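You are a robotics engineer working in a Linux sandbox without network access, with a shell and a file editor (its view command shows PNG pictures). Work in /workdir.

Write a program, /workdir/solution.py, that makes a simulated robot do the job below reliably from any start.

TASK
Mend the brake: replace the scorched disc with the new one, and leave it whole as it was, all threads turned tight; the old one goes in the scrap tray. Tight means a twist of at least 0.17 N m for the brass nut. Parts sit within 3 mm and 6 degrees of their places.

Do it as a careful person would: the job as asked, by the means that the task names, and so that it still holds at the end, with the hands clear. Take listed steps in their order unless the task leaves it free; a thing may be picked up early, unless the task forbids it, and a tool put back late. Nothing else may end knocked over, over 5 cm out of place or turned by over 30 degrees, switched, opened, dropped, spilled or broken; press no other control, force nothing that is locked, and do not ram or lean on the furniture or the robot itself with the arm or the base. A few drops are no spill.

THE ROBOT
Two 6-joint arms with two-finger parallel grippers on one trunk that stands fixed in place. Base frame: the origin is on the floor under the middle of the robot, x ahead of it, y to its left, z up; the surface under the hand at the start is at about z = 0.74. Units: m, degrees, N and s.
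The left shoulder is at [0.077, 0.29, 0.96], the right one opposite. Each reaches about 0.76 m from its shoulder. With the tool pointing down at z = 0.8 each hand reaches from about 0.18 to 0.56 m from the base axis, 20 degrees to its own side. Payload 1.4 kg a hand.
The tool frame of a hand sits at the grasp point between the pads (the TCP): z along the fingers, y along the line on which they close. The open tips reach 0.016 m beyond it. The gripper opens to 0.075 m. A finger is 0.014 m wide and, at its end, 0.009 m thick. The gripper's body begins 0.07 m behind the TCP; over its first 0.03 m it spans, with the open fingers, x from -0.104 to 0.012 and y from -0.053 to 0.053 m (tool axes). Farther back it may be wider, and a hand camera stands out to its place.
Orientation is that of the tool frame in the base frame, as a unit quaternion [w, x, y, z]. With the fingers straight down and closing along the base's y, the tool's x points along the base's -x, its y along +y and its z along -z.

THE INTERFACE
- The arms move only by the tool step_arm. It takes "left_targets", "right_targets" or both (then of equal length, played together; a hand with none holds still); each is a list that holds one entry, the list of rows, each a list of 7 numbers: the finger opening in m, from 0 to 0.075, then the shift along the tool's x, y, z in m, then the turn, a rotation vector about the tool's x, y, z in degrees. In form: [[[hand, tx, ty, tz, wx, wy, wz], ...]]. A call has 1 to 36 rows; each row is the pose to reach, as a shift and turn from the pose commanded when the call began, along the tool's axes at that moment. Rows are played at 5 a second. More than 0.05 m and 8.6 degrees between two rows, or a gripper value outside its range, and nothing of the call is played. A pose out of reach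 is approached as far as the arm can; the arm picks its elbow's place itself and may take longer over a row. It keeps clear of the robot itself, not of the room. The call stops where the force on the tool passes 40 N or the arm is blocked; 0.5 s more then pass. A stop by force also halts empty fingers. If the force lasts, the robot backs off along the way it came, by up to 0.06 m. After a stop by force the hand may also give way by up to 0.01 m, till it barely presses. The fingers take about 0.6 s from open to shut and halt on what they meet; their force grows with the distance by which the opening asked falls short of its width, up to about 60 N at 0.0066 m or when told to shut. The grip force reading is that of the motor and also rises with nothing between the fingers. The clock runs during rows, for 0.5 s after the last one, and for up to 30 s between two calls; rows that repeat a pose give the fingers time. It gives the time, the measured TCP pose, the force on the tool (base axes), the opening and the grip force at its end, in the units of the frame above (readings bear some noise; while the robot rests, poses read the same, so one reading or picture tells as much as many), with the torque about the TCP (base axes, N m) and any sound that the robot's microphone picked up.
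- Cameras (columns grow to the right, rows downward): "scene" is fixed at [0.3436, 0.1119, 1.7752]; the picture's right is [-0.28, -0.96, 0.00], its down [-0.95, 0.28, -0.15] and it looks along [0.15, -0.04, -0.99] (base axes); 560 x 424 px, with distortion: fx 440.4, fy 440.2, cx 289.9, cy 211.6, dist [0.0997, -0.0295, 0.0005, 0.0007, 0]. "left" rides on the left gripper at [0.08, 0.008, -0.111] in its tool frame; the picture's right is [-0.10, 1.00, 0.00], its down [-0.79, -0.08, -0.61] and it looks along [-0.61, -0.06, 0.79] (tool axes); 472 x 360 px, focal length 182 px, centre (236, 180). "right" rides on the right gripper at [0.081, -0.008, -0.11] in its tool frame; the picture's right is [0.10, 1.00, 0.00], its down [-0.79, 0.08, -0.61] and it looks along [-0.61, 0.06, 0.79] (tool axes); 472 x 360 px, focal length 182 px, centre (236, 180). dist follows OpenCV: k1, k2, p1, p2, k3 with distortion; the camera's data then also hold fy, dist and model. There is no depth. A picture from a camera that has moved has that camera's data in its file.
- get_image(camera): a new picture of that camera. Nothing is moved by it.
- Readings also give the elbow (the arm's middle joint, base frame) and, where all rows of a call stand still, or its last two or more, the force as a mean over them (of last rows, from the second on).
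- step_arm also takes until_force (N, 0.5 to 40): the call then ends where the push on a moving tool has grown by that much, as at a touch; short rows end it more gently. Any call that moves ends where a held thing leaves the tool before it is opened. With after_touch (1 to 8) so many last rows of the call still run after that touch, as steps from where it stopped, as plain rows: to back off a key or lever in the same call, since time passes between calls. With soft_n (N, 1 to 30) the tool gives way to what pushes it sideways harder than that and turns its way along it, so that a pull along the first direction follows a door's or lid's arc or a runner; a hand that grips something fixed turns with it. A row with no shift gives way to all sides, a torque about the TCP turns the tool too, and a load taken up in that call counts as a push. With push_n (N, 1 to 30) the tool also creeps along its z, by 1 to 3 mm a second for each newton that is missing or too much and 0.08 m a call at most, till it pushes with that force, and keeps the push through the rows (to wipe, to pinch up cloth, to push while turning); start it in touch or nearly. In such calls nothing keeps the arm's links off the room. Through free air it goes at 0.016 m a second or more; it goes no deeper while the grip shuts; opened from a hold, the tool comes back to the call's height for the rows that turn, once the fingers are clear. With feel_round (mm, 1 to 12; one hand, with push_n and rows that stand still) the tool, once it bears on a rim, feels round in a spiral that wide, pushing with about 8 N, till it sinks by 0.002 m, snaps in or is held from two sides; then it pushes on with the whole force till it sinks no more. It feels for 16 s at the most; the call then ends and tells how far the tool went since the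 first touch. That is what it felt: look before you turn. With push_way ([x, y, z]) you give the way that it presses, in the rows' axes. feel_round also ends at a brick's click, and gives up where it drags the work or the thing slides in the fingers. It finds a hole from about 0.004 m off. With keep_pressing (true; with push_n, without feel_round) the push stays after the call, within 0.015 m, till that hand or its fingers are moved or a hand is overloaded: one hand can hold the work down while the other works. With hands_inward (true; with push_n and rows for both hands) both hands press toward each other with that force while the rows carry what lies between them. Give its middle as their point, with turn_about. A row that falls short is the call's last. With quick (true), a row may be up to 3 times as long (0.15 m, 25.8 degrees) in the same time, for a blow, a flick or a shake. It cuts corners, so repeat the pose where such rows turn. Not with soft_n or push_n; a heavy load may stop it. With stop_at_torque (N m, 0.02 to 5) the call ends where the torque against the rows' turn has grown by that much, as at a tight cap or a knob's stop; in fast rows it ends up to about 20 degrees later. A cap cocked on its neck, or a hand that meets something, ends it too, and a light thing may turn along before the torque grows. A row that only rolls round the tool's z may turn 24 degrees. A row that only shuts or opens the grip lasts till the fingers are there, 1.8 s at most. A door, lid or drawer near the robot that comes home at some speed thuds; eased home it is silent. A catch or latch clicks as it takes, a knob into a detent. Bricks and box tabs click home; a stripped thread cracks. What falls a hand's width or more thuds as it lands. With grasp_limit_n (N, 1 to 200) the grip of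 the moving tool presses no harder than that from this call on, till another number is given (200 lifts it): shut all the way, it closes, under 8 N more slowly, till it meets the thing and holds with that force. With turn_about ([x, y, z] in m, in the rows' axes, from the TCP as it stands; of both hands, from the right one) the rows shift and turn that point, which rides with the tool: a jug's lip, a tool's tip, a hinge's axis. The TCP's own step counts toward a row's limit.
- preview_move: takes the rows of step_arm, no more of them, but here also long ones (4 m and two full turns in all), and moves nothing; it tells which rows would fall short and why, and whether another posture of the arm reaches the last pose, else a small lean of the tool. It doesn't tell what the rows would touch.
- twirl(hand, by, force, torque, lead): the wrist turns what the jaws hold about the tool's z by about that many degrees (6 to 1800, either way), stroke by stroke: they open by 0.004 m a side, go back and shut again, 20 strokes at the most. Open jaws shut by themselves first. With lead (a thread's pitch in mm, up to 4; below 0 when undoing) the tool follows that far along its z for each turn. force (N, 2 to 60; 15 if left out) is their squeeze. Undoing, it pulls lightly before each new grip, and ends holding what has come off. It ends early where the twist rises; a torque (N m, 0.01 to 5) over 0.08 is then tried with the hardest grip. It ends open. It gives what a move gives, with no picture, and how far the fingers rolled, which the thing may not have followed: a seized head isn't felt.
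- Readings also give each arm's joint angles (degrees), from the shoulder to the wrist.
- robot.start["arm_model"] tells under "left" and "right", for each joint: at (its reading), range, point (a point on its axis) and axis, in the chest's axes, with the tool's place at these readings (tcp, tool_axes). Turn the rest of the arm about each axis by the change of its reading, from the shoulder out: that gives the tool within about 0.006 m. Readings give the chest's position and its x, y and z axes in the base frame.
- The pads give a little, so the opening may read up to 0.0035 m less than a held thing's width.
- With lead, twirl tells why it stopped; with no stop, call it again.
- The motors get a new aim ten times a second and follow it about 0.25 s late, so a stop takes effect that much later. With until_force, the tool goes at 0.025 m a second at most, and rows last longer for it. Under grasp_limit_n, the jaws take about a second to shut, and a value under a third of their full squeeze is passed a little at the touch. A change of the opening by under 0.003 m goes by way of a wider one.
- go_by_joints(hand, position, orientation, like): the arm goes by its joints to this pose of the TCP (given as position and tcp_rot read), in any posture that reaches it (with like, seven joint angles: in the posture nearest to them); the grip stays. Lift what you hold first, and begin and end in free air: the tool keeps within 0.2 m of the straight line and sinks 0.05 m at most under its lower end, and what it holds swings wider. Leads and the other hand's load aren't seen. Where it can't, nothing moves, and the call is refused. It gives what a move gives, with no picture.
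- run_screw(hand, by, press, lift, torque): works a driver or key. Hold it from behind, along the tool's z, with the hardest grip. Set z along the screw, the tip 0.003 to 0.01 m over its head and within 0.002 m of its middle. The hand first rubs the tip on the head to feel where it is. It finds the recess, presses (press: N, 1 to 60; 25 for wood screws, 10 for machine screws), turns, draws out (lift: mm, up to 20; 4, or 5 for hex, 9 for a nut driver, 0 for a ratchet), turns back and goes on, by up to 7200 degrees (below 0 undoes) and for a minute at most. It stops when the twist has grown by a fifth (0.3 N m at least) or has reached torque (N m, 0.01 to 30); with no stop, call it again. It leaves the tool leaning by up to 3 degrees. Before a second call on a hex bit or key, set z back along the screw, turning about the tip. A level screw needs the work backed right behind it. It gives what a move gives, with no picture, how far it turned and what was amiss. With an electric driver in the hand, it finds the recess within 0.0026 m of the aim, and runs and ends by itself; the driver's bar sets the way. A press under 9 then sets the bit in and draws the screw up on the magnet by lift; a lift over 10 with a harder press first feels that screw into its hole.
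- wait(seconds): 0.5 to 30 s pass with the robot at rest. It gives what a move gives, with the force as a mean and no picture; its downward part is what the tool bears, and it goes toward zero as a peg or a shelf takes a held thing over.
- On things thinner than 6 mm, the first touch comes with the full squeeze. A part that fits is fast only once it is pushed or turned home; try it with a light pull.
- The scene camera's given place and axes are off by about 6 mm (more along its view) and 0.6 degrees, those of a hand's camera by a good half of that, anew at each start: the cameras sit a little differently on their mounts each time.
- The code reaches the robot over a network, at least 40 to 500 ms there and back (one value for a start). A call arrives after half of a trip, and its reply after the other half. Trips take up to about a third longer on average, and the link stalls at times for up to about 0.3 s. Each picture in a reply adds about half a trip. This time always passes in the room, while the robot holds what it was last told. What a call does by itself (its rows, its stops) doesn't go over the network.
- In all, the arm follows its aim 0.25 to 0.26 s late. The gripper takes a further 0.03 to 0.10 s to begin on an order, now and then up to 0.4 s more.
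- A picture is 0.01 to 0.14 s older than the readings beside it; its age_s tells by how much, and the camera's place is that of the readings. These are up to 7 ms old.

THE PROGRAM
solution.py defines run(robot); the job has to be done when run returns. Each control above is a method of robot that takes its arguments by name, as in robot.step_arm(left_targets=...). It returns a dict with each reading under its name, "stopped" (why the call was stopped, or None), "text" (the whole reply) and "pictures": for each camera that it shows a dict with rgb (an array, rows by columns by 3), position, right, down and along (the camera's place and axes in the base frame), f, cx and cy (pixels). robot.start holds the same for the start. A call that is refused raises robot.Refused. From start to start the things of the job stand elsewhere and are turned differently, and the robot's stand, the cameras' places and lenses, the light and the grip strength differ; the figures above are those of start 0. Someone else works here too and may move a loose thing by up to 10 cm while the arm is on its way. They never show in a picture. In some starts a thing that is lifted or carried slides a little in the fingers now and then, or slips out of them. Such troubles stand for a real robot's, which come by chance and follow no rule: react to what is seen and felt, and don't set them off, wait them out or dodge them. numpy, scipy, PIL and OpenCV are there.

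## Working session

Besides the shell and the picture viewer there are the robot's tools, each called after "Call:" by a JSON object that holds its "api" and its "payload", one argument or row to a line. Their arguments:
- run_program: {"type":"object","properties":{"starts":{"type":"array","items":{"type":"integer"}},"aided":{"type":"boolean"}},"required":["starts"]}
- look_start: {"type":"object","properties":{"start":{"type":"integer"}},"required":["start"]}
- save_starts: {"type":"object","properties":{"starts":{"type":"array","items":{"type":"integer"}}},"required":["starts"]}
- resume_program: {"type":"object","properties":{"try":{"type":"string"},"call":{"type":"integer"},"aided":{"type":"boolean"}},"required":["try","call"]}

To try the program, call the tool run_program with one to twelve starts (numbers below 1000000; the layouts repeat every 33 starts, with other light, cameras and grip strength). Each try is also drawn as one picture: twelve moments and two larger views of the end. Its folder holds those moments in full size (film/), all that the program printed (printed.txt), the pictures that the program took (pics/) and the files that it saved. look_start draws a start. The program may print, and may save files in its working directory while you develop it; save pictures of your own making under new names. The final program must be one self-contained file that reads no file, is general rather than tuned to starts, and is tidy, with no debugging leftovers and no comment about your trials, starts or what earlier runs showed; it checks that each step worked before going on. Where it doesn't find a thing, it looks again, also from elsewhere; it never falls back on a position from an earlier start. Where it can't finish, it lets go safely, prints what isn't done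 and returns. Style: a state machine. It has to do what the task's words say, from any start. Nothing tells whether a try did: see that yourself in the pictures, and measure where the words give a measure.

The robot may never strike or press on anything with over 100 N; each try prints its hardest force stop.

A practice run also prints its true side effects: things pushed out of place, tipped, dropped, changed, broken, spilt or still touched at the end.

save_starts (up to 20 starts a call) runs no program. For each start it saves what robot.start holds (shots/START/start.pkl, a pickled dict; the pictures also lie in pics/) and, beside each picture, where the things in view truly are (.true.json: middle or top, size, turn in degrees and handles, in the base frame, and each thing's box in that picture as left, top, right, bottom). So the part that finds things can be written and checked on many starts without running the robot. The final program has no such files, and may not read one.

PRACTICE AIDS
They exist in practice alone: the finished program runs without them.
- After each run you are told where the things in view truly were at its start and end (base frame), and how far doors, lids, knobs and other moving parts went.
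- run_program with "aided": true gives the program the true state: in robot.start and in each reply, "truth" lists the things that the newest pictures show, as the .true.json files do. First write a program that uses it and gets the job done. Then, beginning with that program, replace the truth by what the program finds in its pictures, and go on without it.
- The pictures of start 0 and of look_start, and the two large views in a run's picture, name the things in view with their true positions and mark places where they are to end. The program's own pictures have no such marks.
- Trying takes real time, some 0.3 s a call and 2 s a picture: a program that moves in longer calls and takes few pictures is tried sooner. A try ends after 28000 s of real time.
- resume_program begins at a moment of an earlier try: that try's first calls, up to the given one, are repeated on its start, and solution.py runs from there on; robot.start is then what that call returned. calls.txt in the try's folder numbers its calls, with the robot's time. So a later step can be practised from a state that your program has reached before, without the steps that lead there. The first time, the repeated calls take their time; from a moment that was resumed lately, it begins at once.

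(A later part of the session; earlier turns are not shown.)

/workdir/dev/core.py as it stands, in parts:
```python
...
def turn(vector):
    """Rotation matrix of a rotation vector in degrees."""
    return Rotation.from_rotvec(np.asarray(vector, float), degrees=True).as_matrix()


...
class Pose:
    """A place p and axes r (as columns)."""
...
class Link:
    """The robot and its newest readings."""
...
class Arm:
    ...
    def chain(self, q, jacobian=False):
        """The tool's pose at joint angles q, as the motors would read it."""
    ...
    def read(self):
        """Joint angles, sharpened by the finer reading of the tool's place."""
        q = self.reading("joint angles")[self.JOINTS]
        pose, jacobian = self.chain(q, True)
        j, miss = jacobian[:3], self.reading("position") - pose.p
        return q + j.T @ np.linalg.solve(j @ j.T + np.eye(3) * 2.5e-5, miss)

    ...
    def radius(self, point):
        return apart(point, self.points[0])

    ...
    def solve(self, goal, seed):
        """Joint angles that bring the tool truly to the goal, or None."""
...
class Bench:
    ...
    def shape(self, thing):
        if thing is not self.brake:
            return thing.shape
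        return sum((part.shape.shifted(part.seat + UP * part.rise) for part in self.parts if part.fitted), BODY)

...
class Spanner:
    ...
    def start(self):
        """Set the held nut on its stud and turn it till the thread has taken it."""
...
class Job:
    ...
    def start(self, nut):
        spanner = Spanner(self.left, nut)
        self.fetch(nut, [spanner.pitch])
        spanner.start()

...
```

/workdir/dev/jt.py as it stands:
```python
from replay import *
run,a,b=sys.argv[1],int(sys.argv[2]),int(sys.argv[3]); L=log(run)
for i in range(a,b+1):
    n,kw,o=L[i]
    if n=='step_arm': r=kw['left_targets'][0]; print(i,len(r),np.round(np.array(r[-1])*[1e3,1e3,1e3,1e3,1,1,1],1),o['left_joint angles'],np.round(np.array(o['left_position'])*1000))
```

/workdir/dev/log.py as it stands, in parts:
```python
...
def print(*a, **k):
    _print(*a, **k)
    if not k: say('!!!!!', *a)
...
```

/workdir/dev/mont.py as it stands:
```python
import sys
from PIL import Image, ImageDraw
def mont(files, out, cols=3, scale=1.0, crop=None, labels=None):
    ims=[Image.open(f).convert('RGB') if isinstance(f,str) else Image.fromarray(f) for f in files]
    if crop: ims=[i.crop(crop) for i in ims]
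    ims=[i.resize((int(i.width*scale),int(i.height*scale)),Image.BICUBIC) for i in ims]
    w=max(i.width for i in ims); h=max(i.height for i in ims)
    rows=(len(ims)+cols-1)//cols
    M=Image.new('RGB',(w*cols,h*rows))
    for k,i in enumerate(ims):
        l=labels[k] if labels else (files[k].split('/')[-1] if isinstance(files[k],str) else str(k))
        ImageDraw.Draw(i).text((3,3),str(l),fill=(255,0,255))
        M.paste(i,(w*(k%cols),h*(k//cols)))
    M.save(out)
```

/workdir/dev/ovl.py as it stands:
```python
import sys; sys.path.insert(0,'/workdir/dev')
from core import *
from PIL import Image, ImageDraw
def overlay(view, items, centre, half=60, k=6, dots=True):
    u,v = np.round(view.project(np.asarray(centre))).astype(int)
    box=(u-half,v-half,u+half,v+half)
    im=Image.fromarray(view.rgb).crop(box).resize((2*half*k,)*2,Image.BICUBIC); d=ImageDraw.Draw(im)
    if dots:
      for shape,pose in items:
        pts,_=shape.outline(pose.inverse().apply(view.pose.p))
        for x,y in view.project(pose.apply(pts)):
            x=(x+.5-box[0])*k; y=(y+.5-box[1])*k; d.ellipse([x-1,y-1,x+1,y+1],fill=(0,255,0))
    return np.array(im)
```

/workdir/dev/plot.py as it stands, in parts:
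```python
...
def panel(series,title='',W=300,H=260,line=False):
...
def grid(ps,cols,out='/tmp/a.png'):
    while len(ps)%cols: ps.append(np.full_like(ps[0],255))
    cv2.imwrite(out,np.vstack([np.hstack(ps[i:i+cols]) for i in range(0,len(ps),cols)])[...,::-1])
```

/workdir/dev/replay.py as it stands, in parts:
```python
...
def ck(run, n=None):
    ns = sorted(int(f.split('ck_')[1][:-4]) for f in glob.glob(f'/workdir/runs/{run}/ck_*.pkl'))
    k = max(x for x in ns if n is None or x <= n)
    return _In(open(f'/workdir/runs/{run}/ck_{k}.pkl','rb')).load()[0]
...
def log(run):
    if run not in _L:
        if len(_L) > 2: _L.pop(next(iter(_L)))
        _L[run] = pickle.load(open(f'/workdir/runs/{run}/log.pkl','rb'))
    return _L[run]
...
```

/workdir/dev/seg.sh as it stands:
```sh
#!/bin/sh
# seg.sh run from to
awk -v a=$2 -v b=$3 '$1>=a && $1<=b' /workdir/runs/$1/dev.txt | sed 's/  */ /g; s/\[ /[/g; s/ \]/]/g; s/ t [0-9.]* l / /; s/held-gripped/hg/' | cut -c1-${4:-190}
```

```bash
cd /workdir/dev && python3 jt.py 013_start6 103 116; cd ..; dev/seg.sh 013_start23 113 121 170; dev/seg.sh 013_start16 98 105 170
```

```text
103 18 [  0.   -3.4  -3.4   0.2  31.2  -1.5 154.9] [20.1, 48.9, 0.0, 71.9, 62.4, 103.3, 97.1] [483. 141. 814.]
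104 20 [  44.    -2.    -4.4    0.4  -31.2    1.5 -154.9] [21.6, 48.7, 0.0, 72.2, 61.9, 79.4, -101.6] [489. 143. 815.]
106 18 [  0.   -3.7  -3.3   0.2  31.2  -1.6 155. ] [20.1, 49.1, 0.0, 71.4, 62.9, 103.0, 97.0] [483. 140. 815.]
107 20 [  44.    -2.1   -4.3    0.1  -31.2    1.5 -154.9] [21.5, 49.0, 0.0, 71.6, 62.6, 79.3, -101.9] [489. 144. 815.]
109 3 [44.  -5.4  2.  -8.9 -2.2 -0.7 -0.7] [21.6, 48.8, 0.0, 72.3, 61.8, 79.1, -101.8] [488. 142. 813.]
110 18 [  0.    1.5  -5.6   9.2  32.9  -4.  155.6] [20.3, 48.8, 0.0, 72.2, 63.4, 101.8, 96.6] [475. 137. 814.]
111 20 [  44.    -2.1   -4.3    0.1  -31.2    1.5 -154.9] [21.8, 48.7, 0.0, 72.0, 62.4, 79.4, -101.6] [487. 142. 816.]
113 3 [ 44.  -10.5  -4.   -7.6  -2.2  -0.7  -0.7] [22.1, 47.5, 0.0, 74.6, 60.4, 79.3, -101.2] [483. 140. 814.]
114 3 [44.  -1.4 -6.9 -0.4  1.5 -0.3 -0.3] [22.2, 47.4, 0.0, 74.7, 60.6, 79.3, -101.1] [481. 141. 814.]
115 3 [44.  0.  0.  0. -0. -0.  0.] [22.2, 47.4, 0.0, 74.7, 60.7, 79.3, -101.0] [481. 141. 814.]
116 18 [  0.    2.6   1.    8.8  32.9  -2.  155.6] [20.7, 47.1, 0.0, 75.2, 61.0, 103.2, 97.6] [474. 139. 814.]
113 truth N 535 144 799 y111
113 see brake ok q [0.64] 547.2 112.0 740.1 y0.4 t0.7
113 sits nut q 0.72 rise 0.5 tilt 0.0 count 0.6
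114 trim<stand_round [528.7 150.8 814.4] y-118 [-0.9 1.7 -2.2 0.4 0.3 0.1] F [4.6, -0.6, 0.0] Mz -0.01 op 0.0437 0.1 
115 trim<stand_round [533.2 148.7 818.5] y-118 [3.6 -0.4 1.9 -0.1 -0.7 0.1] F [0.7, 0.0, -2.0] Mz -0.06 op 0.0438 0.0 
116 trim<stand_round [528. 150.3 814.4] y-118 [-1.6 1.3 -2.2 0.2 0.4 0.1] F [2.7, -0.4, -1.0] Mz 0.0 op 0.0438 0.1 
117 stroke<undo [517.9 138.1 815.9] y80 [-9.6 -4.8 -1.3 -1.1 2.4 -2.] F [-10.8, 1.9, -1.2] Mz -0.23 op 0.0234 21.3 
118 stand_round<undo [530.7 150.6 819.1] y-118 [1.1 1.5 2.5 0.5 -0.1 0.2] F [-7.2, 2.6, -0.5] Mz 0.02 op 0.0439 0.0 
119 truth P 554 115 788 y-70 | N 591 128 798 y-70 | N 525 140 799 y-52 | B 554 115 767 y-70
119 see brake ok q [0.4 0.63 0.62] 546.1 117.6 740.2 y19.7 t0.6
119 sits nut q 0.67 rise 1.0 tilt 0.0 count 1.1
120 trim<stand_round [523.1 149. 815.] y-117 [4.7 2.9 -2. 0.2 -1. 0.5] F [7.6, -1.1, 0.8] Mz -0.04 op 0.0439 0.2 
121 trim<stand_round [520.3 146.2 820.1] y-118 [1.8 0.1 3.2 -0.1 -0.2 -0.1] F [-2.5, 1.0, -1.6] Mz 0.04 op 0.0439 0.1 
98 trim<stand_round [541.6 198.2 819.3] y-112 [2. 0.6 2.4 -0. -0.4 -0.1] F [5.5, -0.3, 0.1] Mz -0.01 op 0.0442 0.0 
99 trim<stand_round [539.6 197.9 814.1] y-112 [-0. 0.3 -2.8 0.1 0.2 -0.] F [-4.2, 2.3, 1.2] Mz -0.04 op 0.0442 0.2 
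100 stroke<undo [528. 185.6 816.8] y86 [-10.3 -5.6 -0.8 -1.1 2.3 -1.9] F [-11.2, 1.7, 0.2] Mz -0.22 op 0.0229 23.2 
102 stand_round<undo [541.5 195.9 842.6] y-112 [1.9 -1.8 0.6 0.2 -0.5 -0.4] F [0.5, -0.9, 1.7] Mz 0.05 op 0.0441 0.0 
103 truth P 555 165 788 y-67 | N 591 180 798 y-67 | N 524 189 800 y138 | B 555 165 767 y-67
103 see brake ok q [0.23 0.55 0.55] 557.8 166.3 740.4 y22.6 t0.6
104 stand_round<undo [527.5 193.6 833.7] y-112 [-1.1 0. -8.4 0.1 0.8 -0.1] F [2.1, -0.7, 1.4] Mz -0.01 op 0.0441 0.0 
105 truth D 640 56 744 y-151
105 see brake ok q [0.51] 557.7 165.7 740.5 y22.5 t0.6
```

```bash
cd /workdir/dev && cat plot.py | head -30; cat > t_lag.py <<'E'
from replay import *
def series(run):
    L=log(run); A=ck(run,0 if False else None).left
    class R: start=L[0][2]
    A.link=Link(R); off,sag=A.offsets.copy(),A.sag; A.offsets=np.zeros(6); A.sag=0
    q=A.read(); C=A.chain(q); c=q.copy(); out=[]
    for i,(n,kw,o) in enumerate(L):
        if n!='step_arm' or 'left_targets' not in kw: continue
        A.link.readings=o; qn=A.read(); cs=[c]
        for r in kw['left_targets'][0]:
            P=C@Pose(r[1:4],turn(r[4:])); s=A.solve(P,cs[-1]); cs.append(cs[-1] if s is None else s)
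        bad = s is None
        C=P; c=cs[-1]
        flag=o['stopped'] or ('reach' in o['text'].lower() and 'reach') or (bad and 'bad')
        if o['stopped']: C=A.chain(qn); c=qn.copy()
        # direction of last real travel by dead-band model
        e=q.copy(); tr=np.zeros(6)
        for x in cs:
            st=np.clip(e,x-A.FRICTION,x+A.FRICTION)-e; tr=np.where(st*tr<0,0,tr)+st; e=e+st
        out.append((i,qn,c-qn,tr,flag,o['left_opening'],o['left_finger_force'],len(cs)-1)); q=qn
    return out
if __name__=='__main__':
    for run in sys.argv[1:]:
        S=series(run); pickle.dump(S,open('/tmp/lag_%s.pkl'%run,'wb'))
        print(run,[(s[0],str(s[4])[:24]) for s in S if s[4]][:8])
        first=next((s[0] for s in S if s[4]),10**9)
        for lo in range(0,min(first,400),50):
            T=[s for s in S if lo<=s[0]<min(lo+50,first) and s[6]<5]
            lag=np.array([s[2] for s in T]); tr=np.array([s[3] for s in T])
            if not len(T): continue
            print(lo,' '.join('J%d %5.2f/%5.2f'%(j,*[np.median(lag[m,j]) if m.any() else np.nan for m in (tr[:,j]>.3,tr[:,j]<-.3)]) for j in range(6)))
E
export OMP_NUM_THREADS=1; python3 t_lag.py 013_start6 013_start23 013_start14 013_start7 013_start16
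```

```text
import numpy as np, cv2
def panel(series,title='',W=300,H=260,line=False):
    im=np.full((H,W,3),255,np.uint8)
    X=np.concatenate([np.ravel(s[0]) for s in series]); Y=np.concatenate([np.ravel(s[1]) for s in series])
    x0,x1,y0,y1=X.min(),X.max()+1e-9,Y.min(),Y.max()+1e-9
    f=lambda x,y:(int(35+(x-x0)/(x1-x0)*(W-45)),int(H-20-(y-y0)/(y1-y0)*(H-40)))
    def ticks(a,b):
        st=10**np.floor(np.log10((b-a)/2)); st*=[1,2,5][int(np.digitize((b-a)/st,[8,15]))]; return np.arange(np.ceil(a/st),np.floor(b/st)+1)*st
    for t in ticks(x0,x1): cv2.line(im,f(t,y0),f(t,y1),(220,220,220)); cv2.putText(im,'%g'%round(t,5),(f(t,y0)[0]-8,H-5),0,.35,(0,0,0))
    for t in ticks(y0,y1): cv2.line(im,f(x0,t),f(x1,t),(220,220,220)); cv2.putText(im,'%g'%round(t,5),(1,f(x0,t)[1]+3),0,.35,(0,0,0))
    cols=[(0,0,255),(255,0,0),(0,150,0),(200,0,200),(0,170,170),(0,0,0)]
    for s,c in zip(series,cols):
        pts=[f(x,y) for x,y in zip(*s)]
        for p in pts: cv2.circle(im,p,2,c,-1)
        if line: cv2.polylines(im,[np.array(pts)],False,c)
    cv2.putText(im,title,(40,13),0,.45,(0,0,0)); return im
def grid(ps,cols,out='/tmp/a.png'):
    while len(ps)%cols: ps.append(np.full_like(ps[0],255))
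    cv2.imwrite(out,np.vstack([np.hstack(ps[i:i+cols]) for i in range(0,len(ps),cols)])[...,::-1])
013_start6 [(619, 'bad')]
0 J0  0.39/-0.28 J1  1.33/-0.96 J2  0.47/-1.03 J3  0.50/-0.45 J4  0.61/-0.78 J5  0.53/-0.55
50 J0  0.43/  nan J1  1.38/-1.74 J2  0.73/-1.13 J3  0.58/-0.63 J4   nan/-0.84 J5  0.30/-0.51
100 J0  0.45/  nan J1  1.28/-1.45 J2  0.03/-1.23 J3  0.72/ 0.11 J4   nan/-0.88 J5  0.72/-0.58
150 J0  0.45/  nan J1  1.62/  nan J2  1.13/-1.18 J3  0.57/-1.01 J4   nan/-0.78 J5   nan/-0.57
200 J0  0.30/-0.27 J1  1.36/-1.51 J2  0.54/-1.07 J3  0.75/-0.77 J4  0.65/-0.79 J5  0.49/-0.49
250 J0  0.39/-0.16 J1  1.01/-1.69 J2  0.70/-0.71 J3  0.51/-0.89 J4   nan/-0.74 J5  0.59/-0.10
300 J0  0.33/  nan J1  1.23/  nan J2  0.68/-1.06 J3   nan/-0.59 J4  0.46/-0.76 J5  0.45/-0.31
350 J0   nan/-0.29 J1  1.36/-1.32 J2  0.46/-1.33 J3  0.87/-0.84 J4  0.39/  nan J5  0.39/-0.67
013_start23 [(566, 'reach'), (568, 'bad'), (570, 'bad'), (572, 'bad'), (574, 'bad'), (576, 'bad'), (578, 'bad'), (579, 'bad')]
0 J0  0.41/-0.36 J1  1.24/-1.12 J2  0.61/-0.96 J3  0.54/-0.59 J4  0.76/-0.74 J5  0.55/-0.56
50 J0   nan/-0.36 J1  1.58/  nan J2   nan/-1.28 J3  0.76/  nan J4   nan/-0.86 J5   nan/-0.59
100 J0  0.43/  nan J1  1.42/-1.67 J2  0.43/-0.93 J3  0.43/-0.61 J4  0.52/-0.79 J5  0.64/-0.51
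150 J0  0.41/-0.41 J1  1.47/-1.13 J2 -0.50/-0.86 J3  0.82/ 0.11 J4   nan/-0.96 J5  0.63/-0.50
200 J0  0.35/-0.38 J1  1.14/-1.94 J2  1.80/-0.29 J3  0.14/-1.66 J4   nan/-1.05 J5   nan/-0.40
250 J0  0.21/-0.33 J1  1.42/-1.85 J2  0.42/-0.81 J3  1.07/-0.67 J4  0.73/-0.60 J5  0.66/-0.36
300 J0  0.42/-0.07 J1  1.43/-1.42 J2  0.46/-1.16 J3  1.03/-0.66 J4   nan/-0.65 J5  0.62/-0.23
350 J0  0.34/-0.28 J1  1.40/-1.79 J2  0.09/-1.04 J3  1.09/-0.48 J4  0.74/  nan J5  0.77/-0.33
013_start14 [(433, 'stopped in row 27 (left '), (569, 'stopped in row 30 (left '), (626, 'stopped in row 9 (left h'), (632, 'stopped in row 16 (left '), (637, 'stopped in row 15 (left '), (646, 'stopped in row 14 (left '), (657, 'stopped in row 9 (left h'), (666, 'stopped in row 14 (left ')]
0 J0  0.27/-0.27 J1  0.97/-1.26 J2  0.60/-0.89 J3  0.65/-0.76 J4  0.57/-0.67 J5  0.69/-0.71
50 J0  0.26/-0.43 J1  0.95/-1.39 J2  0.58/-0.86 J3  0.63/-0.46 J4   nan/  nan J5   nan/-0.71
100 J0  0.31/-0.23 J1  0.81/-1.49 J2  1.09/-0.68 J3  0.51/-0.80 J4   nan/  nan J5   nan/-0.70
150 J0  0.34/  nan J1  1.09/-1.73 J2  0.95/-0.62 J3  0.35/-1.08 J4   nan/-0.63 J5   nan/-0.75
200 J0 -0.01/-0.42 J1  0.69/-1.39 J2  1.04/-0.18 J3  0.29/-0.98 J4   nan/-0.76 J5   nan/-0.77
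250 J0  0.27/-0.20 J1  0.88/-1.92 J2  0.95/-0.24 J3  0.24/-1.05 J4  0.74/-0.50 J5  0.74/-0.34
300 J0  0.25/-0.22 J1  1.22/-1.36 J2  0.47/-0.43 J3  0.46/-0.77 J4  0.43/  nan J5  0.57/  nan
350 J0   nan/-0.30 J1  1.17/  nan J2   nan/-0.94 J3  0.68/-0.83 J4  0.80/  nan J5  0.58/  nan
013_start7 [(248, 'stopped in row 6 (left h')]
0 J0  0.29/-0.26 J1  1.11/-1.02 J2  0.68/-0.94 J3  0.49/-0.74 J4  0.61/-0.53 J5  0.63/-0.48
50 J0  0.23/-0.34 J1  1.41/-1.38 J2  0.26/-1.09 J3  0.40/-0.29 J4   nan/  nan J5   nan/-0.62
100 J0  0.19/-0.53 J1  1.37/-1.31 J2 -0.66/-0.98 J3  0.49/-1.05 J4   nan/-0.63 J5   nan/-0.59
150 J0  0.30/-0.42 J1  1.60/  nan J2  0.80/-0.47 J3  1.19/-0.47 J4   nan/-0.78 J5   nan/-0.68
200 J0  0.25/-0.34 J1  1.48/ 0.04 J2  0.40/-1.39 J3  0.90/-0.79 J4  0.16/-0.77 J5  0.53/-0.63
013_start16 []
0 J0  0.43/-0.30 J1  1.26/-1.52 J2  0.83/-1.11 J3  0.54/-0.55 J4  0.55/-0.59 J5  0.52/-0.56
50 J0  0.46/  nan J1  1.45/-1.80 J2  0.68/-1.13 J3  0.78/-0.72 J4   nan/-0.61 J5  0.60/-0.56
100 J0  0.48/-0.43 J1  1.32/  nan J2  1.05/-1.13 J3  0.80/-0.88 J4   nan/-0.78 J5  0.69/-0.49
150 J0  0.45/-0.39 J1  1.42/-1.67 J2  1.12/-0.93 J3  0.59/-0.96 J4   nan/-0.61 J5  0.56/-0.54
200 J0  0.34/-0.35 J1  1.33/-1.97 J2  0.88/-0.81 J3  0.57/-0.70 J4  0.77/-0.67 J5  0.61/-0.54
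250 J0  0.31/-0.35 J1  1.06/-1.54 J2  0.99/-0.62 J3  0.64/-0.99 J4  0.61/-0.50 J5   nan/-0.45
300 J0   nan/-0.67 J1  1.19/-1.63 J2  0.79/-0.86 J3  0.59/-0.78 J4   nan/-0.53 J5   nan/-0.82
350 J0  0.47/-0.32 J1  1.26/-1.73 J2  0.70/-0.95 J3  0.46/-0.73 J4  0.47/-0.46 J5  0.36/-0.47
```

```bash
cd /workdir/dev && cat > t_lag2.py <<'E'
from replay import *
from plot import panel, grid
runs=['013_start6','013_start23','013_start14','013_start7','013_start16']
D={}
for run in runs:
    S=pickle.load(open('/tmp/lag_%s.pkl'%run,'rb')); first=next((s[0] for s in S if s[4]),10**9)
    D[run]=[s for s in S if s[0]<first and s[6]<5]
A=ck(runs[0]).left
def feats(q):
    P,J=A.chain(q,True)
    return P,np.degrees(J[2])   # lever arms about joints for vertical load
ps=[]
for j in range(6):
    ser=[]
    for run in runs:
        T=[s for s in D[run] if abs(s[3][j])>1.0]
        x=[ (np.sin(np.radians(s[1][1]))*1.0 if j<2 else abs(feats(s[1])[1][j]) if j<4 else s[0]) for s in T]
        ser.append((np.array(x),np.array([s[2][j] for s in T])))
    ps.append(panel(ser,'J%d'%j,W=480,H=400))
grid(ps,3)
E
python3 t_lag2.py
```

```text
(no output)
```

View /tmp/a.png

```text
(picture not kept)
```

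```bash
cd /workdir/dev && cat > t_lag3.py <<'E'
from replay import *
from plot import panel, grid
runs=['013_start6','013_start23','013_start14','013_start7','013_start16']
ps=[]
for run in runs:
    S=pickle.load(open('/tmp/lag_%s.pkl'%run,'rb')); first=next((s[0] for s in S if s[4]),10**9)
    T=[s for s in S if s[0]<min(first,480) and s[6]<5]
    A=ck(run).left
    rows=[];rhs=[];tag=[]
    for s in T:
        i,q,lag,tr=s[:4]; P,J=A.chain(q+lag,True)
        # E: shift(3, mm) + rot(3, deg) about (0.45,0.15,0.85)
        B=np.zeros((6,6)); B[:3,:3]=np.eye(3)*1e-3; B[3:,3:]=np.eye(3)
        d=P.p-[.45,.15,.85]
        for k in range(3): B[:3,3+k]=np.radians(np.cross(np.eye(3)[k],d))
        G=np.linalg.solve(J,B)
        lever=A.radius(P.p)
        for j in range(6):
            if abs(tr[j])>1.5:
                r=np.zeros(6+6+6+2); r[:6]=-G[j]; r[6+j]=np.sign(tr[j]); r[12+j]=1*(j in(1,2,3))
                if j==1: r[18]=np.sign(tr[j])*(np.sin(np.radians(q[1]))-.6)
                if j==0: r[19]=np.sign(tr[j])*(np.sin(np.radians(q[1]))-.6)
                rows.append(r); rhs.append(lag[j]); tag.append((j,i,q[2]))
    M,y,tag=np.array(rows),np.array(rhs),np.array(tag)
    x=np.linalg.solve(M.T@M+1e-2*np.eye(M.shape[1]),M.T@y); r=y-M@x
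    print(run,'E',np.round(x[:6],2),'fr',np.round(x[6:12],2),'bias',np.round(x[13:16],2),'load',np.round(x[18:],2),'\n   rms',[round(r[tag[:,0]==j].std(),2) for j in range(6)])
    ps.append(panel([(tag[tag[:,0]==j,1],r[tag[:,0]==j]) for j in (1,2,3,5)],run,W=480,H=360))
grid(ps,3)
E
export OMP_NUM_THREADS=1; python3 t_lag3.py
```

```text
013_start6 E [ 0.18  0.56  0.09  0.09 -0.07 -0.02] fr [0.3  1.31 0.78 0.6  0.68 0.56] bias [-0.15 -0.22 -0.04] load [0.92 0.3 ] 
   rms [np.float64(0.1), np.float64(0.23), np.float64(0.39), np.float64(0.28), np.float64(0.15), np.float64(0.16)]
013_start23 E [-0.35  0.92 -0.94  0.19  0.13 -0.2 ] fr [0.32 1.3  0.69 0.57 0.77 0.7 ] bias [-0.1  -0.18  0.08] load [1.11 0.17] 
   rms [np.float64(0.09), np.float64(0.29), np.float64(0.56), np.float64(0.37), np.float64(0.15), np.float64(0.16)]
013_start14 E [-0.61  0.56 -1.84  0.16  0.23  0.02] fr [0.29 1.39 0.72 0.7  0.65 0.66] bias [-0.09  0.05 -0.18] load [0.96 0.31] 
   rms [np.float64(0.1), np.float64(0.16), np.float64(0.27), np.float64(0.22), np.float64(0.12), np.float64(0.13)]
013_start7 E [-0.04 -0.52  0.06 -0.05 -0.22  0.02] fr [0.33 1.06 0.56 0.67 0.67 0.53] bias [-0.04  0.09 -0.35] load [ 0.33 -0.04] 
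   rms [np.float64(0.1), np.float64(0.41), np.float64(0.9), np.float64(0.58), np.float64(0.13), np.float64(0.14)]
013_start16 E [ 0.19  0.63 -2.14  0.07 -0.05  0.03] fr [0.37 1.33 0.82 0.66 0.55 0.54] bias [-0.21  0.24 -0.51] load [0.94 0.05] 
   rms [np.float64(0.1), np.float64(0.24), np.float64(0.43), np.float64(0.3), np.float64(0.1), np.float64(0.14)]
```

View /tmp/a.png

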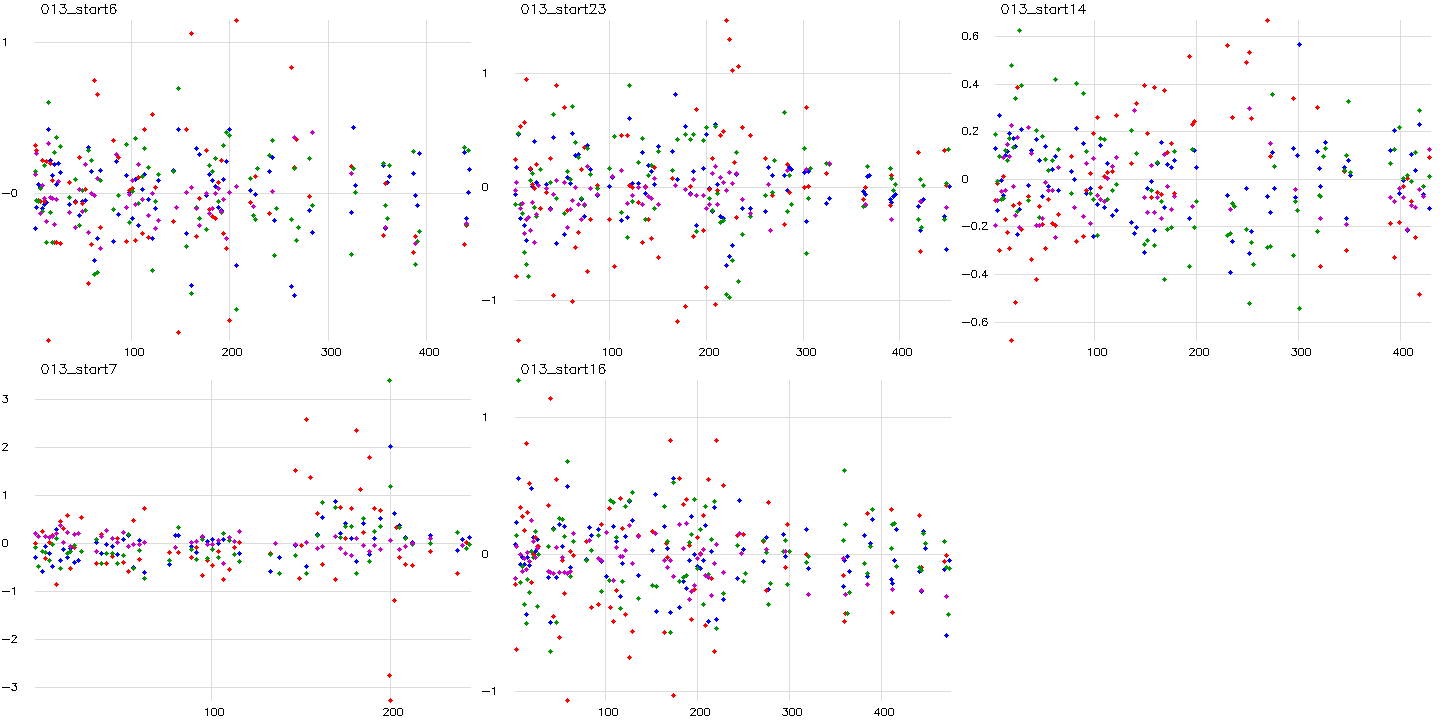

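```bash
cd /workdir/dev && cat > t_lag4.py <<'E'
from replay import *
def series(run):
    L=log(run); A=ck(run).left
    class R: start=L[0][2]
    A.link=Link(R); A.offsets=np.zeros(6); A.sag=0
    q=A.read(); C=A.chain(q); c=q.copy(); out=[]
    lines={}
    for l in open(f'/workdir/runs/{run}/dev.txt'):
        w=l.split()
        if len(w)>3 and w[2]=='t' and w[0].isdigit(): lines[int(w[0])]=w[1]
    for i,(n,kw,o) in enumerate(L):
        if n!='step_arm' or 'left_targets' not in kw: continue
        A.link.readings=o; qn=A.read(); cs=[c]; bad=False
        for r in kw['left_targets'][0]:
            P=C@Pose(r[1:4],turn(r[4:])); s=A.solve(P,cs[-1]); cs.append(cs[-1] if s is None else s); bad|=s is None
        C=P; c=cs[-1]
        flag=o['stopped'] or ('reach' in o['text'].lower() and 'reach') or (bad and 'bad')
        if o['stopped']: C=A.chain(qn); c=qn.copy()
        out.append(dict(i=i,q0=q,q=qn,cs=np.array(cs),flag=flag,who=lines.get(i,''),ff=o['left_finger_force'],J=A.chain(qn,True)[1],text=o['text'] if flag else '')); q=qn
    return out
for run in ['013_start6','013_start23','013_start14','013_start7','013_start16']:
    pickle.dump(series(run),open('/tmp/seq_%s.pkl'%run,'wb'))
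E
cat > t_lag5.py <<'E'
import pickle, numpy as np
np.set_printoptions(precision=2,suppress=True,linewidth=200)
runs=['013_start6','013_start23','013_start14','013_start7','013_start16']
S={r:pickle.load(open('/tmp/seq_%s.pkl'%r,'rb')) for r in runs}
FREE=('trim','stand_round','take','calibrate_on','overviews','withdraw','carry_over','approach_seat','aim_at_seat')
def F0(q): return np.array([0.3,1.12,.85,.72,.57,.53])
def F1(q): return np.array([.32,.76+.95*np.sin(np.radians(q[1])),.8,.66,.64,.58])
def ev(F,gain,decay,near=1e9,show=False):
    E={'small':[],'big':[]}
    for r in runs:
        b=np.zeros(6)
        for s in S[r]:
            if s['flag']: break
            move=np.abs(s['cs'][-1]-s['q0']).max()
            b=b*decay*np.exp(-np.abs(np.diff(s['cs'],axis=0)).sum(0).max()/near)
            e=s['q0'].copy(); tr=np.zeros(6)
            for c in s['cs'][1:]:
                f=F(c); st=np.clip(e,c+b-f,c+b+f)-e; tr=np.where(st*tr<0,0,tr)+st; e=e+st
            who=s['who'].split('<')[0]
            if who in FREE and not (who=='take' and s['ff']>5):
                res=s['q']-e; err=s['J'][:3]@res*1000
                if np.abs(err).max()<15: E['small' if who=='trim' else 'big'].append(err)
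                b=b+gain*res*((np.abs(tr)>.05)|(np.abs(s['q']-s['q0'])>.05))
    return ' '.join('%s n%d rms %s'%(k,len(v),np.sqrt(np.mean(np.square(v),0))) for k,v in E.items())
if __name__=='__main__':
  for name,F in (('const',F0),('load',F1)):
    for g,d,n in ((0,0,1e9),(.2,1,1e9),(.5,1,1e9),(.3,1,20),(.5,1,20),(.8,1,20),(.5,1,5),(.8,1,5)): print(name,g,d,n,ev(F,g,d,n))
E
export OMP_NUM_THREADS=1; python3 t_lag4.py && python3 t_lag5.py
```

```text
const 0 0 1000000000.0 small n295 rms [2.03 1.42 3.34] big n618 rms [2.58 1.43 3.75]
const 0.2 1 1000000000.0 small n295 rms [1.36 0.85 2.29] big n617 rms [1.9  1.   3.04]
const 0.5 1 1000000000.0 small n295 rms [1.36 0.81 2.09] big n615 rms [1.79 1.02 3.03]
const 0.3 1 20 small n295 rms [1.48 0.99 2.43] big n618 rms [2.41 1.37 3.56]
const 0.5 1 20 small n295 rms [1.38 0.86 2.18] big n618 rms [2.35 1.35 3.52]
const 0.8 1 20 small n295 rms [1.42 0.83 2.11] big n618 rms [2.3  1.33 3.52]
const 0.5 1 5 small n295 rms [1.53 0.99 2.39] big n618 rms [2.52 1.4  3.66]
const 0.8 1 5 small n295 rms [1.45 0.9  2.18] big n618 rms [2.51 1.38 3.64]
load 0 0 1000000000.0 small n295 rms [2.07 1.33 2.95] big n618 rms [2.77 1.49 4.01]
load 0.2 1 1000000000.0 small n295 rms [1.4  0.81 2.15] big n618 rms [1.78 0.98 2.43]
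load 0.5 1 1000000000.0 small n295 rms [1.35 0.8  2.15] big n618 rms [1.74 1.   2.45]
load 0.3 1 20 small n295 rms [1.5  0.95 2.33] big n618 rms [2.57 1.43 3.73]
load 0.5 1 20 small n295 rms [1.37 0.85 2.17] big n618 rms [2.5  1.41 3.64]
load 0.8 1 20 small n295 rms [1.35 0.83 2.11] big n617 rms [2.43 1.39 3.54]
load 0.5 1 5 small n295 rms [1.54 0.96 2.33] big n618 rms [2.69 1.45 3.89]
load 0.8 1 5 small n295 rms [1.42 0.88 2.18] big n618 rms [2.66 1.44 3.86]
```

```bash
cd /workdir/dev && cat > t_lag6.py <<'E'
from t_lag5 import *
import sys
for r,a,b in (('013_start23',110,123),('013_start7',188,203),('013_start14',296,312)):
    print(r)
    for s in S[r]:
        if a<=s['i']<=b:
            k=[1,2,3]; print(s['i'],s['who'][:11].ljust(11),'q',s['q'][k].round(1),'dcmd',(s['cs'][-1]-s['cs'][0])[k],'dq',(s['q']-s['q0'])[k],'lag',(s['cs'][-1]-s['q']))
E
python3 t_lag6.py
```

```text
013_start23
110 ease<stroke q [57.  56.1 61. ] dcmd [-1.58 -2.7   0.  ] dq [-0.26  0.21 -0.21] lag [ 0.39  1.49  0.   -0.11 -0.05  0.52]
111 stroke<undo q [58.7 52.7 69.1] dcmd [ 1.46 -4.68  8.91] dq [ 1.69 -3.42  8.09] lag [-0.25  1.27 -1.26  0.71 -1.18  1.36]
112 stand_round q [58.9 52.  69.2] dcmd [ 0.01  0.08 -0.25] dq [ 0.19 -0.71  0.1 ] lag [ 0.41  1.09 -0.47  0.36  0.11 -0.34]
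114 trim<stand_ q [58.8 53.4 68.5] dcmd [-2.4   2.31 -1.78] dq [-0.09  1.41 -0.7 ] lag [ 0.47 -1.22  0.43 -0.72 -0.92  0.64]
115 trim<stand_ q [58.7 52.6 68.3] dcmd [-0.   -1.76  0.  ] dq [-0.08 -0.78 -0.19] lag [ 0.48 -1.14 -0.55 -0.53 -0.72  0.64]
116 trim<stand_ q [58.8 53.4 68.6] dcmd [0.   1.7  1.44] dq [0.07 0.79 0.3 ] lag [ 0.47 -1.22  0.36  0.61 -0.73  0.64]
117 stroke<undo q [58.9 52.9 70.2] dcmd [ 2.25 -1.85  0.35] dq [ 0.12 -0.46  1.63] lag [-0.42  0.91 -1.02 -0.68  1.03  2.57]
118 stand_round q [58.7 52.5 69.1] dcmd [ 0.    0.11 -0.32] dq [-0.21 -0.43 -1.14] lag [ 0.43  1.12 -0.47  0.14  0.02 -0.62]
120 trim<stand_ q [55.6 59.2 64.4] dcmd [-5.33  7.67 -4.51] dq [-3.06  6.73 -4.69] lag [ 0.75 -1.16  0.47  0.32 -1.15  0.42]
121 trim<stand_ q [55.6 58.1 66.2] dcmd [-0.   -1.69  1.44] dq [-0.05 -1.11  1.82] lag [ 0.51 -1.11 -0.12 -0.06 -0.64 -0.35]
122 trim<stand_ q [55.6 59.2 65.1] dcmd [ 0.03  1.66 -1.77] dq [-0.02  1.07 -1.12] lag [ 0.43 -1.05  0.47 -0.71 -0.65  0.52]
123 stroke<undo q [55.4 59.5 65.3] dcmd [ 2.33 -2.01  2.14] dq [-0.13  0.34  0.2 ] lag [-0.18  1.41 -1.89  1.23 -1.1   1.33]
013_start7
188 stand_round q [67.4 36.3 71. ] dcmd [ 0.02  0.05 -0.07] dq [ 0.51 -2.01  1.18] lag [-0.41  1.31  0.66  0.48 -0.68 -0.77]
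190 stroke<undo q [66.4 38.9 69.3] dcmd [ 0.02 -0.23  0.21] dq [-1.01  2.61 -1.69] lag [ 0.31  2.34 -2.18  2.39  0.61  0.83]
191 stand_round q [67.1 37.2 70.5] dcmd [ 0.01  0.07 -0.09] dq [ 0.71 -1.7   1.19] lag [-0.51  1.64 -0.41  1.11 -0.78 -0.66]
193 stroke<undo q [67.2 37.1 70.6] dcmd [ 0.06 -0.41  0.25] dq [ 0.09 -0.12  0.09] lag [ 0.41  1.61 -0.7   1.28  0.43  0.94]
194 stand_round q [66.7 37.  70.5] dcmd [-0.03  0.14 -0.15] dq [-0.47 -0.08 -0.1 ] lag [-0.35  2.06 -0.47  1.23 -0.77 -0.73]
196 trim<stand_ q [67.  38.3 70.1] dcmd [-0.14  2.23 -1.63] dq [ 0.33  1.26 -0.4 ] lag [ 0.23  1.59  0.5  -0.   -0.77 -0.5 ]
197 trim<stand_ q [67.2 37.9 70.2] dcmd [-2.11 -1.97  1.58] dq [ 0.13 -0.36  0.13] lag [ 0.26 -0.65 -1.11  1.44 -0.69  0.56]
198 trim<stand_ q [67.  38.2 70.5] dcmd [ 0.01 -0.01  0.  ] dq [-0.18  0.3   0.29] lag [ 0.21 -0.46 -1.43  1.15  0.36  0.26]
199 withdraw<re q [68.1 35.8 73.6] dcmd [ 2.02 -5.16  6.32] dq [ 1.08 -2.42  3.08] lag [ 0.16  0.48 -4.16  4.4   0.15  0.25]
200 stand_round q [62.8 46.6 65.1] dcmd [ -4.58  11.83 -12.26] dq [-5.27 10.82 -8.49] lag [ 0.32  1.17 -3.15  0.63  0.16  0.53]
202 trim<stand_ q [63.9 44.5 65.6] dcmd [ 2.01 -1.14  1.12] dq [ 1.11 -2.11  0.48] lag [ 0.26  2.07 -2.18  1.26 -0.89  0.32]
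203 trim<stand_ q [64.9 41.8 66.5] dcmd [ 0.17 -1.23 -0.02] dq [ 0.98 -2.7   0.91] lag [ 0.25  1.26 -0.71  0.33 -0.9  -0.64]
013_start14
297 take<fetch  q [ 12.1 143.1   1.3] dcmd [ -6.82  25.45 -19.92] dq [ -8.86  24.43 -18.73] lag [-0.01  0.71  0.64 -0.98  0.57  0.74]
299 take<fetch  q [ 16.1 144.   -4.1] dcmd [ 4.26  0.99 -5.43] dq [ 4.02  0.91 -5.4 ] lag [ 0.21  0.94  0.71 -1.01  0.51  0.45]
301 take<fetch  q [ 18.5 144.5  -7.1] dcmd [ 2.89  0.54 -3.41] dq [ 2.38  0.49 -3.  ] lag [-0.21  1.45  0.76 -1.42  0.55 -0.31]
303 grip<grip_c q [ 18.6 144.5  -7.4] dcmd [0. 0. 0.] dq [ 0.11  0.02 -0.29] lag [-0.05  1.34  0.74 -1.13 -0.33 -0.02]
304 take<fetch  q [ 14.9 143.8  -3.9] dcmd [-5.93 -2.19  5.44] dq [-3.69 -0.72  3.49] lag [-0.06 -0.89 -0.73  0.82 -0.35 -0.13]
305 withdraw<ta q [  0.7 137.4  16.1] dcmd [-14.36  -6.4   19.83] dq [-14.17  -6.36  20.02] lag [-0.2  -1.08 -0.77  0.63 -0.39 -0.28]
307 approach_se q [ 19.9 117.5  23.5] dcmd [ 20.85 -17.79   5.4 ] dq [ 19.19 -19.93   7.39] lag [ 0.27  0.59  1.36 -1.36 -0.68 -0.61]
309 aim_at_seat q [ 21.8 119.8  18.9] dcmd [ 2.18  1.92 -4.27] dq [ 1.9   2.31 -4.59] lag [-0.33  0.87  0.98 -1.03 -0.66 -0.56]
311 insert<fit  q [ 22.9 120.2  17.4] dcmd [ 1.06  0.36 -1.31] dq [ 1.07  0.4  -1.49] lag [-0.27  0.86  0.93 -0.86  0.44 -0.6 ]
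312 press_home< q [ 23.1 120.4  17.1] dcmd [2.38 1.49 0.16] dq [ 0.24  0.19 -0.32] lag [-0.28  3.01  2.24 -0.37  0.98 -0.55]
```

```bash
cd /workdir/dev && cat > t_lag7.py <<'E'
from t_lag5 import *
from plot import panel, grid
ps=[]
for j in range(6):
    ser=[]; same=[]
    for r in runs:
        P=[]
        for a,b in zip(S[r][:-1],S[r][1:]):
            if a['flag']: break
            if not b['who'].startswith('trim') or a['who'].split('<')[0] not in FREE: continue
            da=a['cs'][-1][j]-a['cs'][max(0,len(a['cs'])-5)][j]; qa=a['q'][j]-a['q0'][j]
            dc=b['cs'][-1][j]-b['cs'][0][j]; dq=b['q'][j]-b['q0'][j]
            if abs(qa)>.2 and da*qa>0 and abs(dc)>.2:
                if dc*da<0: P.append((b['q'][2],(dc-dq)*np.sign(dc)/2+(0 if dq*np.sign(dc)>.15 else 0), dq*np.sign(dc)>.15))
                else: same.append((dc-dq)*np.sign(dc))
        P=np.array(P+[(40,0,1)]); m=P[:,2]>0
        ser.append((P[m,0],P[m,1]))
        print(j,r[9:],'rev n',len(P)-1,'moved',m.sum()-1,'half band',np.median(P[m][:-1,1]).round(2) if m.sum()>1 else '', 'stuck at',np.median(P[~m,1]).round(2) if (~m).any() else '')
    print('  same direction: loss',np.mean(same).round(2),np.std(same).round(2),len(same))
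    ps.append(panel(ser,'J%d'%j,W=400,H=300))
grid(ps,3)
E
python3 t_lag7.py | grep -v "n 0"
```

```text
0 6 rev n 5 moved 5 half band 0.28 stuck at 
0 23 rev n 2 moved 2 half band 0.35 stuck at 
0 14 rev n 5 moved 5 half band 0.3 stuck at 
0 7 rev n 4 moved 4 half band 0.29 stuck at 
0 16 rev n 4 moved 4 half band 0.35 stuck at 
  same direction: loss -0.12 0.39 4
1 6 rev n 13 moved 6 half band 1.06 stuck at 1.1
1 23 rev n 5 moved 1 half band 1.22 stuck at 1.15
1 14 rev n 6 moved 2 half band 1.07 stuck at 1.1
1 7 rev n 5 moved 4 half band 0.78 stuck at 1.09
1 16 rev n 12 moved 8 half band 1.1 stuck at 1.23
  same direction: loss 0.29 0.33 16
2 6 rev n 28 moved 18 half band 0.7 stuck at 0.83
2 23 rev n 21 moved 14 half band 0.48 stuck at 0.83
2 14 rev n 8 moved 5 half band 0.66 stuck at 0.82
2 7 rev n 7 moved 7 half band -0.03 stuck at 
2 16 rev n 27 moved 23 half band 0.66 stuck at 0.81
  same direction: loss -0.0 0.72 30
3 6 rev n 32 moved 21 half band 0.44 stuck at 0.72
3 23 rev n 21 moved 12 half band 0.62 stuck at 0.74
3 14 rev n 15 moved 9 half band 0.63 stuck at 0.7
3 7 rev n 6 moved 4 half band 0.34 stuck at 0.71
3 16 rev n 25 moved 17 half band 0.53 stuck at 0.72
  same direction: loss 0.03 0.43 24
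4 6 rev n 5 moved 2 half band 0.51 stuck at 0.52
4 23 rev n 6 moved 0 half band  stuck at 0.57
4 14 rev n 1 moved 0 half band  stuck at 0.52
4 7 rev n 4 moved 0 half band  stuck at 0.52
4 16 rev n 15 moved 6 half band 0.47 stuck at 0.55
  same direction: loss 0.02 0.45 5
5 6 rev n 19 moved 9 half band 0.43 stuck at 0.48
5 23 rev n 14 moved 6 half band 0.43 stuck at 0.49
5 14 rev n 6 moved 0 half band  stuck at 0.5
5 7 rev n 4 moved 1 half band 0.41 stuck at 0.48
5 16 rev n 22 moved 6 half band 0.39 stuck at 0.49
  same direction: loss -0.01 0.19 4
```

```bash
cd /workdir/dev && cat > t_trim.py <<'E'
import sys,re,numpy as np,collections
np.set_printoptions(precision=1,suppress=True)
for run in sys.argv[1:]:
    E=collections.defaultdict(list)
    for l in open(f'/workdir/runs/{run}/dev.txt'):
        m=re.match(r'\d+ (\S+) t \S+ [lr] \[.*?\] y\S+ \[(.*?)\]',l)
        if m: E[m[1] if m[1].startswith('trim') else m[1].split('<')[0]].append(np.array(m[2].split(),float)[:3])
    print(run[4:],' | '.join('%s %d %s'%(k.replace('trim<','t:')[:9],len(v),np.sqrt(np.mean(np.square(v),0))) for k,v in E.items() if k in('trim<stand_round','trim<aim_at_seat','trim<take','aim_at_seat','stand_round','take')))
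E
python3 t_trim.py 013_start6 013_start23 013_start14 013_start7 013_start16; python3 - <<'E'
import pickle,numpy as np
s=pickle.load(open('/workdir/shots/0/start.pkl','rb')); print(np.array(s['arm_model']['left']['range']))
S=pickle.load(open('/tmp/seq_013_start23.pkl','rb'))
print([x['text'][:600] for x in S if x['flag']=='reach'][:1])
E
```

```text
start6 stand_rou 40 [1.5 1.1 2.7] | t:stand_r 18 [1.5 1.  1.9] | take 56 [1.8 0.9 2.8] | t:take 13 [1.2 0.8 1.2] | aim_at_se 41 [1.5 0.9 2.6] | t:aim_at_ 107 [1.5 1.2 3. ]
start23 stand_rou 118 [4.2 3.  5. ] | t:stand_r 65 [7.1 4.8 3.4] | take 54 [ 5.6  3.7 11.2] | t:take 16 [1.2 0.5 1.6] | aim_at_se 8 [1.3 0.6 2.8] | t:aim_at_ 22 [1.4 0.8 2.3]
start14 stand_rou 72 [0.8 1.2 0.9] | t:stand_r 16 [1.4 0.7 0.8] | take 41 [2.5 1.2 2.1] | t:take 9 [1.6 0.7 1.1] | aim_at_se 13 [1.  0.6 1.1] | t:aim_at_ 25 [1.  0.6 0.8]
start7 stand_rou 44 [2.3 1.3 2.7] | t:stand_r 17 [2.6 1.4 3.6] | take 5 [0.9 0.6 4. ]
start16 stand_rou 60 [1.2 1.  2.6] | t:stand_r 18 [1.3 0.9 2.7] | take 52 [2.  1.  4.2] | t:take 16 [0.9 0.7 1.7] | aim_at_se 16 [1.3 0.7 2.5] | t:aim_at_ 45 [1.1 0.8 2.9]
[[-148.  173.]
 [ -88.  118.]
 [   0.    0.]
 [   2.  175.]
 [ -88.   88.]
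 [   2.  178.]
 [-118.  118.]]
["clock: 1648.2\nleft_position: [0.5872, 0.1397, 0.8194]\nleft_tcp_rot: [0.188, 0.542, 0.81, -0.123]\nleft_wrist_force: [-2.6, 1.1, -0.7]\nleft_moment: [-0.01, -0.02, 0.06]\nleft_opening: 0.0446\nleft_finger_force: 0.0\nleft_joint angles: [14.2, 63.9, 0.0, 43.7, 56.0, 69.6, -50.4]\nleft_elbow: [0.31, 0.2382, 1.0767]\nleft hand out of reach, approached as far as the arm can: row 1 (row 1: the arm can't take that pose from this posture; short by 0.0 m and 3.0 degrees)\nright_position: [0.2322, -0.4184, 0.9877]\nright_tcp_rot: [0.035, 0.318, 0.948, 0.0]\nright_wrist_force: [0.1, 0.2, 0.6]\nright_moment: [0.0, 0"]
```

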